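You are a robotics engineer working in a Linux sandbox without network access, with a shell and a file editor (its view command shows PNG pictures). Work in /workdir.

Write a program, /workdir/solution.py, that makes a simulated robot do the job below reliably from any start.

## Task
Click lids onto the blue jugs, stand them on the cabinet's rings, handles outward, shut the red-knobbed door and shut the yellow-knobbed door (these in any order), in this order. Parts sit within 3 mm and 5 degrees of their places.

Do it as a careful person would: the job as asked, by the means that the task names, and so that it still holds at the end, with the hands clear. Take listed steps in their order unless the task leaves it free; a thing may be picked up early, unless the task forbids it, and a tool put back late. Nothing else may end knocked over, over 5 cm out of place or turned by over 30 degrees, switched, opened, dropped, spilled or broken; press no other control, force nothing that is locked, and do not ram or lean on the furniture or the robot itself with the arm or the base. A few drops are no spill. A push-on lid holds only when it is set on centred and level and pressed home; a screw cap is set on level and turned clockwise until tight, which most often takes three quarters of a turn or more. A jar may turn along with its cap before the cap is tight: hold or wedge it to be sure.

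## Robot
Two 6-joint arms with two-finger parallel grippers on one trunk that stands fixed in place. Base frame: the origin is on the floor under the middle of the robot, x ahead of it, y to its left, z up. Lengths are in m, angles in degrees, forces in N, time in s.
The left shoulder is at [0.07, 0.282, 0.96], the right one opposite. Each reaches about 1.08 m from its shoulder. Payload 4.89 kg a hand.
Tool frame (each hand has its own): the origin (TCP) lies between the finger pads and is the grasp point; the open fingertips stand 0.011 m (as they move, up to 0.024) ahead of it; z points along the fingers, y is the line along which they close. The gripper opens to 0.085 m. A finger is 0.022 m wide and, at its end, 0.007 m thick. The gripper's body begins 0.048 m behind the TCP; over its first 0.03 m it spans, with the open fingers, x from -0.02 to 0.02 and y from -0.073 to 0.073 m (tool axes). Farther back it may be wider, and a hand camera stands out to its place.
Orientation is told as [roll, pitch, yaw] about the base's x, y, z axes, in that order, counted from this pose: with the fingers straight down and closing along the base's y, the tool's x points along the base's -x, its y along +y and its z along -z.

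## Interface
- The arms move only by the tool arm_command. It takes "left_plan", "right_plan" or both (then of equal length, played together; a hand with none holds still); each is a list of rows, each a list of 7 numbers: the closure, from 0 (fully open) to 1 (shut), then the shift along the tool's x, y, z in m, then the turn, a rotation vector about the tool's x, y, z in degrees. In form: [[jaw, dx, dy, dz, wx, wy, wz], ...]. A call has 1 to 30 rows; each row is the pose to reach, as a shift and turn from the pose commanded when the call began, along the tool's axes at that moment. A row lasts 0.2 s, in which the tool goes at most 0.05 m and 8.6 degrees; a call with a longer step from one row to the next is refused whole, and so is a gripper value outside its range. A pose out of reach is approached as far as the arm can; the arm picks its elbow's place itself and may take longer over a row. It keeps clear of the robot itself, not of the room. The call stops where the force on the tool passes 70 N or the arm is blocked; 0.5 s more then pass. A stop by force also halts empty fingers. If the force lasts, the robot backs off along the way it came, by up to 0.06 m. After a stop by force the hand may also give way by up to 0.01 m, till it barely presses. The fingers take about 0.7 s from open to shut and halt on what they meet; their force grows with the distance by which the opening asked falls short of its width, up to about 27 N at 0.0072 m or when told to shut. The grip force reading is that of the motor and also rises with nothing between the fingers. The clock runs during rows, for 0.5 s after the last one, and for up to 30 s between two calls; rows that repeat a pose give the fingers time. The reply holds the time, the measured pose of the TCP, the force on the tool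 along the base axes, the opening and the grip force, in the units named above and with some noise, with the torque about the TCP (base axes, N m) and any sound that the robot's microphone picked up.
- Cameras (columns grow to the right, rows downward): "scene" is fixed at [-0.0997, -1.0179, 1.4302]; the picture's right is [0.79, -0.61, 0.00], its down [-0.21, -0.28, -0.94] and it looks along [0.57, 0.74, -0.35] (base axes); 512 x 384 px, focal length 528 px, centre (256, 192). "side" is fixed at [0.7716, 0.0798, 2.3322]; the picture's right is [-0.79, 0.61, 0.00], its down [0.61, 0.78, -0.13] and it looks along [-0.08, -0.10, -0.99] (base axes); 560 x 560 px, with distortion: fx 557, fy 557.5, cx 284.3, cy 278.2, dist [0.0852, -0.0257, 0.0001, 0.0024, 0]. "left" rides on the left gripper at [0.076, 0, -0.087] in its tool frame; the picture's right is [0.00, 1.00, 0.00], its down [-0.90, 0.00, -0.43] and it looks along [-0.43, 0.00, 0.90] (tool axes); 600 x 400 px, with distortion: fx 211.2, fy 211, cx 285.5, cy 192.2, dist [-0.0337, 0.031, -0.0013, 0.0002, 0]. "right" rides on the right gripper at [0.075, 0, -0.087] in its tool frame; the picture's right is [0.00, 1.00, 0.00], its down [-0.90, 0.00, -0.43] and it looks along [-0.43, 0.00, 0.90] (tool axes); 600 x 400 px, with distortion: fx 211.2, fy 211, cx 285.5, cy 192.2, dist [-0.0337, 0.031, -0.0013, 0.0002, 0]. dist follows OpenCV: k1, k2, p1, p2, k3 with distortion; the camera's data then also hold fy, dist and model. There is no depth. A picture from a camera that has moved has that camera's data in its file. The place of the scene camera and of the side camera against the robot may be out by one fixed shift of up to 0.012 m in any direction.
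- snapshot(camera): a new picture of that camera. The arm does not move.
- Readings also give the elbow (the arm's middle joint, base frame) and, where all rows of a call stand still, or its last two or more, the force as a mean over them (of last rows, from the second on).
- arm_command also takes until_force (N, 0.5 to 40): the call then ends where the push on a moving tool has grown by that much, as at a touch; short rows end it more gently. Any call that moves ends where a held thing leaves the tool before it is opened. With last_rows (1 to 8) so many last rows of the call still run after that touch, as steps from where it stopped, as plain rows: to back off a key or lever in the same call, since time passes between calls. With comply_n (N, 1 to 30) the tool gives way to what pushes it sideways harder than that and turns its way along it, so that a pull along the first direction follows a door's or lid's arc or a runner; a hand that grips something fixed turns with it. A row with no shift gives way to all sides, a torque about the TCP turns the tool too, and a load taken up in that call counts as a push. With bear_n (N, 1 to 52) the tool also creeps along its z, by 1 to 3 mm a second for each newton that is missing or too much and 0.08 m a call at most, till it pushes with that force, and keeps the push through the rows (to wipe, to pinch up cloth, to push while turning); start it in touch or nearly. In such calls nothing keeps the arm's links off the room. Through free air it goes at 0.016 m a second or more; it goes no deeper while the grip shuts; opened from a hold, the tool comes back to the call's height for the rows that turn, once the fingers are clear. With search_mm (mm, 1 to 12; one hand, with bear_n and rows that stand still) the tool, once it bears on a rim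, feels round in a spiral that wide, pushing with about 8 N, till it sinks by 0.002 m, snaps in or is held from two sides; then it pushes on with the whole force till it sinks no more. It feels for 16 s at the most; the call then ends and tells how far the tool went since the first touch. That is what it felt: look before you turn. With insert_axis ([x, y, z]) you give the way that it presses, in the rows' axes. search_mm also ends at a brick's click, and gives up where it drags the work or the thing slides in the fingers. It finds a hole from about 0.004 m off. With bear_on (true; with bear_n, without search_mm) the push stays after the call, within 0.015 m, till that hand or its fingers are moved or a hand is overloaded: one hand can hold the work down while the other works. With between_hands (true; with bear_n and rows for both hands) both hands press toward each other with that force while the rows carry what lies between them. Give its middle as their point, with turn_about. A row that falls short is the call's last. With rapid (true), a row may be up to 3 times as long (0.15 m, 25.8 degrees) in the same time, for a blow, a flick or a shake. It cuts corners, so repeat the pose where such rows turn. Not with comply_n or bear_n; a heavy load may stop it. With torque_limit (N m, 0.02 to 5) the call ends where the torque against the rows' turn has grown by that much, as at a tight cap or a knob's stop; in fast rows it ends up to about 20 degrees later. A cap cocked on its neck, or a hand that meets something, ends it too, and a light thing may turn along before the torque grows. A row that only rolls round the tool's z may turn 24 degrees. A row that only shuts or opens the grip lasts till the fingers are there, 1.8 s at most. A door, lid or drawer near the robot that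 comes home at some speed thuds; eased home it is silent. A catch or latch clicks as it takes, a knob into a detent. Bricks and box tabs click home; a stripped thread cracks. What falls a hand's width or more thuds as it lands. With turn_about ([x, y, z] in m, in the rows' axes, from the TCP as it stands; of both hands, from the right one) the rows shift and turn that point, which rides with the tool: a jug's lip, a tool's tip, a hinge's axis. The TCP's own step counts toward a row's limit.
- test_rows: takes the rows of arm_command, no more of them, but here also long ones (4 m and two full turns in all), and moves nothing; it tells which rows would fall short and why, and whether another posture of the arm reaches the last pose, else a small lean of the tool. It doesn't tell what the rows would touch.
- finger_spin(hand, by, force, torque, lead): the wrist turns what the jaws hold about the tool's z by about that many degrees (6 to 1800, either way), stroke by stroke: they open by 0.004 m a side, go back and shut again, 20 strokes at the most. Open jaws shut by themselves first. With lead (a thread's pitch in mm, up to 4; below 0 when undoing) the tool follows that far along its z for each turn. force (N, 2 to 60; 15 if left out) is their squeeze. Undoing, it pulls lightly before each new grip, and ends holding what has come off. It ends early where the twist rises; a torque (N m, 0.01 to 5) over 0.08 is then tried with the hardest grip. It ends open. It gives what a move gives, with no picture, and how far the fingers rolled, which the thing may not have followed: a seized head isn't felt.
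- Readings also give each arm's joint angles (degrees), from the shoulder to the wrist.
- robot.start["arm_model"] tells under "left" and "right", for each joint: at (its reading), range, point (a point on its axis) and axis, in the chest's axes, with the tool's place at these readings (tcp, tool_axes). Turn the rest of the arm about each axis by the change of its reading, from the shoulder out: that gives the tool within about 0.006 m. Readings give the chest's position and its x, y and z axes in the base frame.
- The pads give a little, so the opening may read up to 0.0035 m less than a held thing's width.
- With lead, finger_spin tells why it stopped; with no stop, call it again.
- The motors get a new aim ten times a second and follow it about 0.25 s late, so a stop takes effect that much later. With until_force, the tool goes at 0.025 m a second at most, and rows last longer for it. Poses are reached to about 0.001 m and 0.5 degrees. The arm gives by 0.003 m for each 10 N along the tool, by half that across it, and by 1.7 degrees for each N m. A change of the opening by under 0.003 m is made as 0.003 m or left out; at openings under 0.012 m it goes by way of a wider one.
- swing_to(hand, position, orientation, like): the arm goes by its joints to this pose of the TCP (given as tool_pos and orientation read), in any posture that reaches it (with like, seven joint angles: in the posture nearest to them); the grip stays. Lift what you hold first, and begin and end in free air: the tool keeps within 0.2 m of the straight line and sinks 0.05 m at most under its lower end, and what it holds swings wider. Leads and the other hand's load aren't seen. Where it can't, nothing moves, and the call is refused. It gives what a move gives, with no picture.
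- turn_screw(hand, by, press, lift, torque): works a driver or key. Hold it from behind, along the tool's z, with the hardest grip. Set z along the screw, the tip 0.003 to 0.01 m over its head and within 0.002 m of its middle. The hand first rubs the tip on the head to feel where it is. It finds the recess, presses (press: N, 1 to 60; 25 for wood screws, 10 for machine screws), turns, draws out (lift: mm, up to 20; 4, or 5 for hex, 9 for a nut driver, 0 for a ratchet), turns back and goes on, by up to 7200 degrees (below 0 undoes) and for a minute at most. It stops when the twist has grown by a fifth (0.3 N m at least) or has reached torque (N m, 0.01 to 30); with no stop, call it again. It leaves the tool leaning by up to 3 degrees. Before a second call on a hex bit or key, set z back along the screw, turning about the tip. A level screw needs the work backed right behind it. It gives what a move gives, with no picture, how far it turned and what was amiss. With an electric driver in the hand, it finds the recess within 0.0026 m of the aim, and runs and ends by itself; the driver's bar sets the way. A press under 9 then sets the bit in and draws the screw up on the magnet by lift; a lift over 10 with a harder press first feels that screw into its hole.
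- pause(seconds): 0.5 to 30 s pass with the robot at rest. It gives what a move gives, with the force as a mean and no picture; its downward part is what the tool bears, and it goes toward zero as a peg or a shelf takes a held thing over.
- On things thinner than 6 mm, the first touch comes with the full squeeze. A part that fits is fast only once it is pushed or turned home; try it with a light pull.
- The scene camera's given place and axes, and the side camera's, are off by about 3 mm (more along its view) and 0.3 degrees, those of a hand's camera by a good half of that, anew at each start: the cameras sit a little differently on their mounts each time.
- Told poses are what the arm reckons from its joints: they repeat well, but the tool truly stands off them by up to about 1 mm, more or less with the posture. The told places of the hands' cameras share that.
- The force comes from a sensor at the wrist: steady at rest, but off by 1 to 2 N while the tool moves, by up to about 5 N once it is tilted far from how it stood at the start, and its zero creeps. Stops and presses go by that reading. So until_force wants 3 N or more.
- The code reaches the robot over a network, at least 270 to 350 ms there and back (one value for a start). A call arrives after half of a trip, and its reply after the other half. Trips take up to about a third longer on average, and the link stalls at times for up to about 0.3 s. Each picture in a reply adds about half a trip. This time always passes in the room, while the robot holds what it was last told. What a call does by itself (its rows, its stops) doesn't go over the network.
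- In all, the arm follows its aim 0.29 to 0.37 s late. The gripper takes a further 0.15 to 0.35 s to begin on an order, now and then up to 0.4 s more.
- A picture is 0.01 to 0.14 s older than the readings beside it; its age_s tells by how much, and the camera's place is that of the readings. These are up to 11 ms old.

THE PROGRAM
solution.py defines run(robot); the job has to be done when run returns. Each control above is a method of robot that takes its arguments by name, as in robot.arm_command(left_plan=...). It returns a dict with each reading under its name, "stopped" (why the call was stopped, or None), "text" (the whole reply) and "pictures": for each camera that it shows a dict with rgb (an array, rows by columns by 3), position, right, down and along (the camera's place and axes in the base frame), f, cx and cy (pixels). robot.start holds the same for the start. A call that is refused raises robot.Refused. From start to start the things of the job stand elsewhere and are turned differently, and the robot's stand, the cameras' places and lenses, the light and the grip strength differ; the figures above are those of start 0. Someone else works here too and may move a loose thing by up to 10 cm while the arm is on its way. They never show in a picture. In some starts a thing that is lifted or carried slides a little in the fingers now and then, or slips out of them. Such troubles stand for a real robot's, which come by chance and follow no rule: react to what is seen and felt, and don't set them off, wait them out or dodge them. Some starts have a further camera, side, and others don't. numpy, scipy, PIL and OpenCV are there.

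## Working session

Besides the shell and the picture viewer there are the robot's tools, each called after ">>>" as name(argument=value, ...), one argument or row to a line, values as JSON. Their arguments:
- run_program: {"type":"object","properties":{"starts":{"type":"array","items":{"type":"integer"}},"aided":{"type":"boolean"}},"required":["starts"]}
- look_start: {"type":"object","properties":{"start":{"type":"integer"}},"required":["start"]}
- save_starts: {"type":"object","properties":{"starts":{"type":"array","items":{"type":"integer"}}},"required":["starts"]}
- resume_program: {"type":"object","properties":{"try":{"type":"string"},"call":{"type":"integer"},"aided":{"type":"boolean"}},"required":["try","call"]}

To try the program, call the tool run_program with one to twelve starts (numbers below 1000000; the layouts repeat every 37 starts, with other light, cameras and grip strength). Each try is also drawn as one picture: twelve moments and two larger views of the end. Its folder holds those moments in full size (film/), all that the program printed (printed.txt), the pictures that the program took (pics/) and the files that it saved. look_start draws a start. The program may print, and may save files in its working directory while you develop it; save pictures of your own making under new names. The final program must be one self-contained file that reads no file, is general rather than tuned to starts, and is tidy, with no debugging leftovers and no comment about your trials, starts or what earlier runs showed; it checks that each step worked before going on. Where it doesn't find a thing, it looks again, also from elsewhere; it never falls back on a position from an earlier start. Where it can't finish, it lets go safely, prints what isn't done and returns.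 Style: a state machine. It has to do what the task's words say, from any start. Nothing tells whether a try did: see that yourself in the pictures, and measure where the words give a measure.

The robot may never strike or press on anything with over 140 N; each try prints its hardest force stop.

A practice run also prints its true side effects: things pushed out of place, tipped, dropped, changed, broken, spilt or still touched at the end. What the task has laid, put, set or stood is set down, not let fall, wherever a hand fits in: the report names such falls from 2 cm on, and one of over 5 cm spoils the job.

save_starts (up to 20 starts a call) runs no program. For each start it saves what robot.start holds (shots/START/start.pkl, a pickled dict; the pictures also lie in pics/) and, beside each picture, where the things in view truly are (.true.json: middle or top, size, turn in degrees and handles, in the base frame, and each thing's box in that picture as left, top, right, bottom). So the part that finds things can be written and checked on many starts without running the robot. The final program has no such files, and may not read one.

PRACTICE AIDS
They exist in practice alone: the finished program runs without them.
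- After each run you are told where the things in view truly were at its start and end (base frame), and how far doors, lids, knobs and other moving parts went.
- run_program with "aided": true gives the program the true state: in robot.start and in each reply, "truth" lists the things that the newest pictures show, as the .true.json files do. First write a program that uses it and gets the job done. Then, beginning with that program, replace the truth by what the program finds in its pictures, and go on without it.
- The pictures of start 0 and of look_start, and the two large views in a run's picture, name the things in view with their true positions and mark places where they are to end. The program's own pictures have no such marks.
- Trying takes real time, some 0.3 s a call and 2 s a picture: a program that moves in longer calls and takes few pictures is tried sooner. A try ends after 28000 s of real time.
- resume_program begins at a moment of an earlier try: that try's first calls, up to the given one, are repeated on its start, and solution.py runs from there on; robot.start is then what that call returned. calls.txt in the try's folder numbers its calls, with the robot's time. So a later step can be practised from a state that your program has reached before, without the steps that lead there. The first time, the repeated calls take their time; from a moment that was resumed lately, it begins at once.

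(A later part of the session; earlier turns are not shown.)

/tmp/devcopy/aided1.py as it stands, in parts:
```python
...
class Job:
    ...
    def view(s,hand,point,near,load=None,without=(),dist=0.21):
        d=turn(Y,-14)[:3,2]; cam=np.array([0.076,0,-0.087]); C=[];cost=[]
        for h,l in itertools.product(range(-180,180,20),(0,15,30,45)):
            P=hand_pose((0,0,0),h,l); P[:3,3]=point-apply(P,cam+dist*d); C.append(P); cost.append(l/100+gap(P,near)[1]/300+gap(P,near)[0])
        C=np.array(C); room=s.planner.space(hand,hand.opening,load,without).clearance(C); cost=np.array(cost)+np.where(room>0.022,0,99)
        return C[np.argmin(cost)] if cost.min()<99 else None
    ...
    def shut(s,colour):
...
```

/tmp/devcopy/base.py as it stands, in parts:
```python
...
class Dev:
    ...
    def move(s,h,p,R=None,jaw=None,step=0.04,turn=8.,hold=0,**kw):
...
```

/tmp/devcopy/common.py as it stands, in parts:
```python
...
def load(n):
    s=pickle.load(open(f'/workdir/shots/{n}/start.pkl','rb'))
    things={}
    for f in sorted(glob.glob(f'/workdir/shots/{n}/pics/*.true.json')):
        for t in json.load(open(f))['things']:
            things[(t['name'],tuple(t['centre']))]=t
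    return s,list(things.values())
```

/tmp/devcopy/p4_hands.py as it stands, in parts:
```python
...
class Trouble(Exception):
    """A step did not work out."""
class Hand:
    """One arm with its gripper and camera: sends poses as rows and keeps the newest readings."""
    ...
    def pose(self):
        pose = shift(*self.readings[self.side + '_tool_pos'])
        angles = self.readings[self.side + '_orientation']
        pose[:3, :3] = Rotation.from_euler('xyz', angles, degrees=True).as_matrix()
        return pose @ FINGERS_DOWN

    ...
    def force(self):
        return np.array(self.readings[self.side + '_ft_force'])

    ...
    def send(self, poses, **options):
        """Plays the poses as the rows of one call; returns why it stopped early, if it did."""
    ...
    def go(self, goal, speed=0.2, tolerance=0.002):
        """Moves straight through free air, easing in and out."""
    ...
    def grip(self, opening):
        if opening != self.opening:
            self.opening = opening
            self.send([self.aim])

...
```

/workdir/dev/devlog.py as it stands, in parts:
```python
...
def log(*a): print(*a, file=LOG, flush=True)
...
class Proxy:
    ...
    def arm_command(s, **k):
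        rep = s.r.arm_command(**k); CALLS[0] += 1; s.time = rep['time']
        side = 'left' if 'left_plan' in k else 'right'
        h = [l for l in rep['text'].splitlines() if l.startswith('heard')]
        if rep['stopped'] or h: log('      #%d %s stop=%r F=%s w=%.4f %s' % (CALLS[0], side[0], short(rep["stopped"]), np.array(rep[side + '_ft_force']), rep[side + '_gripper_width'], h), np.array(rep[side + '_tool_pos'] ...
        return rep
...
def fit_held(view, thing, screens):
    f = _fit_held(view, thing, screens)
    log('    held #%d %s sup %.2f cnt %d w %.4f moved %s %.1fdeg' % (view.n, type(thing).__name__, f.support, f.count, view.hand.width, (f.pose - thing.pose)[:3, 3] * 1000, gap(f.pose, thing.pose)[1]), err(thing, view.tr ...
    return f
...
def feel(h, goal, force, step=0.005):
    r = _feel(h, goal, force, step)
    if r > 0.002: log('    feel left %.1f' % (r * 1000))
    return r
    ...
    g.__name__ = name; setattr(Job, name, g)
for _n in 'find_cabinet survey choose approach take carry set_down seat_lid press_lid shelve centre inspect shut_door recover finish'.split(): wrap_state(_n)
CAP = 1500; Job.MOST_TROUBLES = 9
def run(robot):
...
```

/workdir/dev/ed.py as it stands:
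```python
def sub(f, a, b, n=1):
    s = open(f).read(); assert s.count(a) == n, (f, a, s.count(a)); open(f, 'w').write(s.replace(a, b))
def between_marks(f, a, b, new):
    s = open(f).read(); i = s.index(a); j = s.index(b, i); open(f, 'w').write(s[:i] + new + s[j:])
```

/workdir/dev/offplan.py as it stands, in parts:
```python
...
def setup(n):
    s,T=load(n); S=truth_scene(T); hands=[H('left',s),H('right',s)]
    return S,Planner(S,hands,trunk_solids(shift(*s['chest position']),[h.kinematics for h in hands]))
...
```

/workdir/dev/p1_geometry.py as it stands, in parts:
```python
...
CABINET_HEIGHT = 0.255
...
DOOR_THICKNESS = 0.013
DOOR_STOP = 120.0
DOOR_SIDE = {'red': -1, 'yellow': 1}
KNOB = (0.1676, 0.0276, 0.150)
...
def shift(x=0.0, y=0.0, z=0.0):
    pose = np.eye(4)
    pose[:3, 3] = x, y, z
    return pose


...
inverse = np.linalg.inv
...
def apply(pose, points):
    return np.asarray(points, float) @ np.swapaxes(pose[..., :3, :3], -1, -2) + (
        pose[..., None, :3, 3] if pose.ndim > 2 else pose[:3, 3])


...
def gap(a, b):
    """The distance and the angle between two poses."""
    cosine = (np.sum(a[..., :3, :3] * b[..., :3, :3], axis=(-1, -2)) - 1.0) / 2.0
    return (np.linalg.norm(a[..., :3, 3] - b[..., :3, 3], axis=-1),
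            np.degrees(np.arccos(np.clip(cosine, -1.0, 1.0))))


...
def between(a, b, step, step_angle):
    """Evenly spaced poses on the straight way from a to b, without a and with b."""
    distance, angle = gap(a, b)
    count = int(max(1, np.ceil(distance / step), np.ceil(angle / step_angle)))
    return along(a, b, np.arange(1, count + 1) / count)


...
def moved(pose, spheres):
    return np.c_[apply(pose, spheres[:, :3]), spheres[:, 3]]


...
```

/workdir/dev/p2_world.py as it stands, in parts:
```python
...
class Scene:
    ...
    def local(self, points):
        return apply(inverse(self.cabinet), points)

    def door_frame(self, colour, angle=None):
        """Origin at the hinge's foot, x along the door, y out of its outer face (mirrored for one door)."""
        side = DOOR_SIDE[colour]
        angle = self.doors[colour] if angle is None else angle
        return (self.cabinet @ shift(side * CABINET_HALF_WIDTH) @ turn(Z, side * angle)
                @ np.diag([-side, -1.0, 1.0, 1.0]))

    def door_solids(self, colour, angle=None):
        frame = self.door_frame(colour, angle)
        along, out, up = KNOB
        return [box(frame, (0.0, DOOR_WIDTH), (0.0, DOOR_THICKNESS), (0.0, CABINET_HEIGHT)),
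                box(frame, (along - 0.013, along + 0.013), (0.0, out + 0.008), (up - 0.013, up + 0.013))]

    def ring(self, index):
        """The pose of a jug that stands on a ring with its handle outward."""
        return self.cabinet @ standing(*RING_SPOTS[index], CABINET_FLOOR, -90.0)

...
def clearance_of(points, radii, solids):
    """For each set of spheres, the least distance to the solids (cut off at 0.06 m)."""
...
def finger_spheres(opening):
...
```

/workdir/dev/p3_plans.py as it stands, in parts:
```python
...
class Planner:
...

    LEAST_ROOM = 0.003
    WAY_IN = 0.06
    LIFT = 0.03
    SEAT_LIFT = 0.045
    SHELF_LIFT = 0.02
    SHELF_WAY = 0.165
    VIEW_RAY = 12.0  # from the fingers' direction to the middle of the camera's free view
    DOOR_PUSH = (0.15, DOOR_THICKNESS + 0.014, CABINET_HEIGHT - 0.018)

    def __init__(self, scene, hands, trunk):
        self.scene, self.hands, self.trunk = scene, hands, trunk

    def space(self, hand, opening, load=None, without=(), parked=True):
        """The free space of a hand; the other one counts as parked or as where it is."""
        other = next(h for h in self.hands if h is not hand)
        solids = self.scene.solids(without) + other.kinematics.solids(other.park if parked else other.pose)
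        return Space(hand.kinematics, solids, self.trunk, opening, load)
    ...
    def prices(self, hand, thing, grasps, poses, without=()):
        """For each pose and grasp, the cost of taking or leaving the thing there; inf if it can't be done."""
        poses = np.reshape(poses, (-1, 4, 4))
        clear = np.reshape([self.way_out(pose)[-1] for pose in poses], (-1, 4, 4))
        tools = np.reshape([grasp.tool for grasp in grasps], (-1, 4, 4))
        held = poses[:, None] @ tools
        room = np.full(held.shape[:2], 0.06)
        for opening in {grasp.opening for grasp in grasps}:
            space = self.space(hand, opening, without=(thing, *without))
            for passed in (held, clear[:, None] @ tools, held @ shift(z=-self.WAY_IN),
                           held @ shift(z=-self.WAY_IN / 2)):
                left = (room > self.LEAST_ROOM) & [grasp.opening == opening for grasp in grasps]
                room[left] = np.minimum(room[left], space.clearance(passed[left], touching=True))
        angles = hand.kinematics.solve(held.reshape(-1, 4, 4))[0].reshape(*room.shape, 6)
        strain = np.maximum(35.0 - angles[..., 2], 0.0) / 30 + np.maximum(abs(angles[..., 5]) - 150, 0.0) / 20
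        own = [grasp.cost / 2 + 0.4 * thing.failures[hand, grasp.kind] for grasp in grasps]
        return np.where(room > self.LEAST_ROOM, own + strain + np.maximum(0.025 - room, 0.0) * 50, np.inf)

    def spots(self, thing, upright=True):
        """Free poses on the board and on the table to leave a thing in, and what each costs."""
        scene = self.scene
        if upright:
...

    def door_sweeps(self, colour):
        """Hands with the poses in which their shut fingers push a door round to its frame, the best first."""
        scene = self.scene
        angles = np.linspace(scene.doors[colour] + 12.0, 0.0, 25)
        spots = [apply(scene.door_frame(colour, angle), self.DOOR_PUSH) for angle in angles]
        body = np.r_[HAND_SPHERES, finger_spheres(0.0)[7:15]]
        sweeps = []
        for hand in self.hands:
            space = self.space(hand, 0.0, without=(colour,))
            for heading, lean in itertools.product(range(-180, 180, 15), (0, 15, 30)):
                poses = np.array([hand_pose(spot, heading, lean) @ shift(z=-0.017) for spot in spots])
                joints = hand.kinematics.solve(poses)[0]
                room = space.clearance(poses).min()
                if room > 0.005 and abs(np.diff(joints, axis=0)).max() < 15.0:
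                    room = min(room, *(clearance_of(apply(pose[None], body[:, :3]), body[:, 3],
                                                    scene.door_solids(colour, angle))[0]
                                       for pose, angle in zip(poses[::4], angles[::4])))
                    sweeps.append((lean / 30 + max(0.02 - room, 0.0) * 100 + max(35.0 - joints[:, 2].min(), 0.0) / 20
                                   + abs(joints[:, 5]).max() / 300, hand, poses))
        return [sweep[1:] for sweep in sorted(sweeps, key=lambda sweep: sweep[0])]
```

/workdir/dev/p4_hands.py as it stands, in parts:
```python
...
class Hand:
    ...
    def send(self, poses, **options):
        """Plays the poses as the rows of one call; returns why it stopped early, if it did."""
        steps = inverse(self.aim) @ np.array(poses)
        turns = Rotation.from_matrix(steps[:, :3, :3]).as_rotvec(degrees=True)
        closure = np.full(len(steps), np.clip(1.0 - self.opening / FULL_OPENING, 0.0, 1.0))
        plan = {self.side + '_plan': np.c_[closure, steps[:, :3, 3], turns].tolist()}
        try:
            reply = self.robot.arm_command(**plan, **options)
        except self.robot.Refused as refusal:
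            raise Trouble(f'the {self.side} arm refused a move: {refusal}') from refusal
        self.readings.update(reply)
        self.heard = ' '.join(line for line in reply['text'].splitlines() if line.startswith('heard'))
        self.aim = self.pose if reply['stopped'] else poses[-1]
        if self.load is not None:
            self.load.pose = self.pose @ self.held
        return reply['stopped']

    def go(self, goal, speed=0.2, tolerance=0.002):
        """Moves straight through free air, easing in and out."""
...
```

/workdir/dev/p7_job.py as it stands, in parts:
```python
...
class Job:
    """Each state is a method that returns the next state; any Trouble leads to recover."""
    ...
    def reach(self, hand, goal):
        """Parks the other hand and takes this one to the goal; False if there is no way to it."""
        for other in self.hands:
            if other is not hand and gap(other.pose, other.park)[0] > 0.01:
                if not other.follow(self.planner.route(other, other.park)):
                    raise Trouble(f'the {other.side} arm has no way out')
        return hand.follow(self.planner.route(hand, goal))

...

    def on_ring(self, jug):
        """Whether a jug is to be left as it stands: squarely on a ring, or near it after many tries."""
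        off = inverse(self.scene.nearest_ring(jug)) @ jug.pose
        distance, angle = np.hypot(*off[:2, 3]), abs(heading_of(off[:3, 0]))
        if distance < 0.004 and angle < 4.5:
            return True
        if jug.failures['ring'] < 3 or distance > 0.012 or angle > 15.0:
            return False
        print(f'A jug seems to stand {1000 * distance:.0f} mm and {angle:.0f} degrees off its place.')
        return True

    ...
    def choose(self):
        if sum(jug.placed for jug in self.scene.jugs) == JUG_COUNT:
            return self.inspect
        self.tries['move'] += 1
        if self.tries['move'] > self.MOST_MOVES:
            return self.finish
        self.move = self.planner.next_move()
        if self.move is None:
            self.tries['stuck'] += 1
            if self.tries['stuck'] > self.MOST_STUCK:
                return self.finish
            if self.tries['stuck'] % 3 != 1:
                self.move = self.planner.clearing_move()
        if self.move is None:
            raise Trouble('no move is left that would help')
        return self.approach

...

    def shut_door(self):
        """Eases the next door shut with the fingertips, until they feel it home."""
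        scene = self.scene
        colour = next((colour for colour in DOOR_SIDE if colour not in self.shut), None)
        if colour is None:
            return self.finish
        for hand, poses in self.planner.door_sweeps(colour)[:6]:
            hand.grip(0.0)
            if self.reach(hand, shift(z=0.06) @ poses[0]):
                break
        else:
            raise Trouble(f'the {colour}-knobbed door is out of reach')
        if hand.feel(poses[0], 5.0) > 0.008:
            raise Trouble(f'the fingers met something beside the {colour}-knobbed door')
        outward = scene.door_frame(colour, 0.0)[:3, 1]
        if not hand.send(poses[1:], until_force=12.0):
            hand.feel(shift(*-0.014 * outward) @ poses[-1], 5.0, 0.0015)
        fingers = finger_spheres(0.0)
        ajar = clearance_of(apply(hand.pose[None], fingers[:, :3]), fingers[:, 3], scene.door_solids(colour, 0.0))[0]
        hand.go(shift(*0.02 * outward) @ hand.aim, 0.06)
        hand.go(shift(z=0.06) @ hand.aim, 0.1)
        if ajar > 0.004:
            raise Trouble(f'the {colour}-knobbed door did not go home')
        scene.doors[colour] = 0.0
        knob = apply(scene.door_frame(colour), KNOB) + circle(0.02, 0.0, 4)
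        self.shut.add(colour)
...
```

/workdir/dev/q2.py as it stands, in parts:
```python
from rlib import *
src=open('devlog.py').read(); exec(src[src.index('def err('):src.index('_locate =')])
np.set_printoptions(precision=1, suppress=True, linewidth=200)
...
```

```bash
cd /workdir/dev; cat > e1.py <<'EOF'
from ed import *
sub('p1_geometry.py','DOOR_STOP = 120.0\n','DOOR_OPEN, DOOR_STOP = 112.0, 120.0\n')
sub('p2_world.py','''    def ring(self, index):''','''    def free_swing(self, colour):
        """The widest angle that a door can be opened to without pushing a jug or a lid."""
        spheres = np.concatenate([np.zeros((0, 4))] + [moved(thing.pose, thing.spheres())
                                                       for thing in self.jugs + self.lids])
        for angle in np.arange(self.doors[colour], DOOR_OPEN, 2.0):
            if clearance_of(spheres[None, :, :3], spheres[:, 3], self.door_solids(colour, angle + 2.0))[0] < 0.003:
                return angle
        return DOOR_OPEN

    def ring(self, index):''')
sub('p3_plans.py','''    DOOR_PUSH = (0.15, DOOR_THICKNESS + 0.014, CABINET_HEIGHT - 0.018)
''','')
sub('p3_plans.py','''    def door_sweeps(self, colour):
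        """Hands with the poses in which their shut fingers push a door round to its frame, the best first."""
        scene = self.scene
        angles = np.linspace(scene.doors[colour] + 12.0, 0.0, 25)
        spots = [apply(scene.door_frame(colour, angle), self.DOOR_PUSH) for angle in angles]
''','''    def door_sweeps(self, colour, goal):
        """Hands with the poses in which their shut fingers push a door round to an angle, the best first."""
        scene = self.scene
        side = np.sign(scene.doors[colour] - goal + 1e-6)
        push = 0.15, DOOR_THICKNESS / 2 + side * (DOOR_THICKNESS / 2 + 0.014), CABINET_HEIGHT - 0.018
        angles = np.linspace(scene.doors[colour] + 12.0 * side, goal, 25)
        spots = [apply(scene.door_frame(colour, angle), push) for angle in angles]
''')
sub('p3_plans.py','''        own = [grasp.cost / 2 + 0.4 * thing.failures[hand, grasp.kind] for grasp in grasps]
        return np.where(room > self.LEAST_ROOM, own + strain + np.maximum(0.025 - room, 0.0) * 50, np.inf)
''','''        own = [grasp.cost / 2 + 0.4 * thing.failures[hand, grasp.kind] for grasp in grasps]
        middles = apply(poses, [apply(inverse(thing.pose), thing.middle)])
        levers = abs(np.sum(np.cross(middles - held[..., :3, 3], Z) * held[..., :3, 1], axis=-1))
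        sway = np.maximum(levers - 0.025, 0.0) * [30.0 * (grasp.kind in ('tab', 'flat')) for grasp in grasps]
        return np.where(room > self.LEAST_ROOM, own + strain + sway + np.maximum(0.025 - room, 0.0) * 50, np.inf)
''')
sub('p4_hands.py','''            self.load.pose = self.pose @ self.held
''','''            self.load.pose = self.pose @ self.held
            if 'left the tool' in (reply['stopped'] or ''):
                raise Trouble(f'the {self.load.name} has slipped out of the fingers')
''')
between_marks('p7_job.py','''    def shut_door(self):''','''        fingers = finger_spheres(0.0)''','''    def open_door(self):
        """Pushes the doors that have swung into the way back open."""
        self.tries['open'] += 1
        for colour in self.doors_in_the_way():
            angle = self.scene.free_swing(colour)
            hand = self.swing_door(colour, angle)[0]
            hand.go(shift(z=0.06) @ hand.aim, 0.1)
            self.scene.doors[colour] = angle
            self.shut.discard(colour)
        return self.survey

    def shut_door(self):
        """Eases the next door shut with the fingertips, until they feel it home."""
        scene = self.scene
        colour = next((colour for colour in DOOR_SIDE if colour not in self.shut), None)
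        if colour is None:
            return self.finish
        hand, touched = self.swing_door(colour, 0.0)
        outward = scene.door_frame(colour, 0.0)[:3, 1]
        if not touched:
            hand.feel(shift(*-0.014 * outward) @ hand.aim, 5.0, 0.0015)
''')
sub('p7_job.py','''    def on_ring(self, jug):''','''    def doors_in_the_way(self):
        return [colour for colour, angle in self.scene.doors.items() if self.scene.free_swing(colour) > angle + 10.0]

    def swing_door(self, colour, angle):
        """Pushes a door round with shut fingertips; returns the hand and whether it was stopped on the way."""
        for hand, poses in self.planner.door_sweeps(colour, angle)[:6]:
            hand.grip(0.0)
            if self.reach(hand, shift(z=0.06) @ poses[0]):
                if hand.feel(poses[0], 5.0) > 0.008:
                    raise Trouble(f'the fingers met something beside the {colour}-knobbed door')
                return hand, hand.send(poses[1:], until_force=12.0)
        raise Trouble(f'the {colour}-knobbed door is out of reach')

    def on_ring(self, jug):''')
sub('p7_job.py','''            return self.inspect
        self.tries['move'] += 1
''','''            return self.inspect
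        self.move = None
        if self.doors_in_the_way() and self.tries['open'] < 3:
            return self.open_door
        self.tries['move'] += 1
''')
sub('devlog.py',"inspect shut_door recover","inspect open_door shut_door recover")
sub('devlog.py',"CAP = 1500; Job.MOST_TROUBLES = 9","CAP = 2600; Job.MOST_TROUBLES = 10")
sub('devlog.py',"'    held #%d %s sup %.2f cnt %d w %.4f moved %s %.1fdeg' % (view.n, type(thing).__name__, f.support, f.count, view.hand.width,","'    held #%d %s sup %.2f cnt %d w %.4f Fz %.1f moved %s %.1fdeg' % (view.n, type(thing).__name__, f.support, f.count, view.hand.width, view.hand.force[2],")
EOF
python3 e1.py
cat > hook.py <<'EOF'


# ---- DEV HOOK: a forced drop on one long carry
DROP = dict(done=False)
_follow = Hand.follow
def follow(hand, way):
    job = JOB[0]
    if 'rng' not in DROP:
        DROP['rng'] = rng = np.random.default_rng(int(np.sum(hand.robot.start['pictures']['left']['rgb'][::7, ::7].astype(np.int64))) + SALT)
        DROP['kind'] = rng.choice(KINDS); DROP['skip'] = int(rng.integers(2)); log('HOOK', DROP['kind'], DROP['skip'])
    if way and job.now == 'carry' and not DROP['done'] and hand.load is not None:
        kind = 'lid' if isinstance(hand.load, Lid) else 'jug'
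        pts = [hand.aim] + list(way); seg = np.array([gap(a, b)[0] for a, b in zip(pts, pts[1:])])
        if kind == DROP['kind'] and seg.sum() > 0.3:
            DROP['skip'] -= 1
            if DROP['skip'] < 0:
                DROP['done'] = True
                at = DROP['rng'].uniform(0.08, 0.85) * seg.sum(); k = int(np.searchsorted(np.cumsum(seg), at))
                for p in way[:k]: hand.go(p, 0.15)
                part = 1 - (np.cumsum(seg)[k] - at) / seg[k]
                line = between(pts[k], pts[k + 1], 0.022, 4.0); m = int(part * len(line))
                if m > 22: hand.go(line[m - 8], 0.15); line = line[m - 7:]; m = 7
                line = line[:m + 4]; steps = inverse(hand.aim) @ line
                rows = np.c_[np.where(np.arange(len(line)) >= m - 1, 0.0 if job.move.grasp.kind == 'body' else 0.55, 1.0), steps[:, :3, 3], Rotation.from_matrix(steps[:, :3, :3]).as_rotvec(degrees=True)]
                rep = hand.robot.arm_command(**{hand.side + '_plan': rows.tolist()}); hand.readings.update(rep); hand.aim = hand.pose
                hand.load.pose = line[min(m, len(line) - 1)] @ hand.held
                log('FORCED DROP at', job.scene.local(hand.load.pose[:3, 3]) * 1000, job.move.grasp.kind)
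                hand.opening = 0.04; hand.grip(0.0); hand.load.missed = True; hand.load = None
                raise Trouble('forced drop')
    return _follow(hand, way)
Hand.follow = follow
SALT = 0; KINDS = ['jug', 'jug', 'jug', 'lid']
EOF
cat > devh.sh <<'EOF'
#!/bin/bash
cd /workdir/dev; ./mk.sh p[1-7]_*.py devlog.py hook.py
EOF
chmod +x devh.sh; ./devh.sh
cat > q17.py <<'EOF'
from offplan import *
for n in (0,8,16,26):
    S,P=setup(n)
    for c in DOOR_SIDE:
        out=[]
        for a in (25,50,75,95):
            S.doors={'red':112,'yellow':112}; S.doors[c]=a; g=S.free_swing(c); sw=P.door_sweeps(c,g)
            out.append('%d>%d:%d%s'%(a,g,len(sw),sw[0][0].side[0] if sw else ''))
        S.doors={'red':112,'yellow':112}
        print(n,c,*out,'shut',len(P.door_sweeps(c,0.0)),flush=True)
EOF
OMP_NUM_THREADS=1 python3 q17.py
```

```text
0 red 25>25:132r 50>50:132r 75>75:132l 95>112:132l shut 108
0 yellow 25>25:118r 50>50:115r 75>75:79r 95>112:71r shut 47
8 red 25>25:124r 50>50:130r 75>75:132l 95>112:129l shut 99
8 yellow 25>25:101r 50>50:77r 75>75:60r 95>112:54r shut 19
16 red 25>25:126r 50>112:116r 75>112:120r 95>112:121l shut 70
16 yellow 25>25:121r 50>50:116r 75>75:87r 95>112:83r shut 60
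26 red 25>25:126r 50>50:130r 75>75:127l 95>112:120l shut 70
26 yellow 25>25:121r 50>50:116r 75>75:87r 95>112:83r shut 60
```

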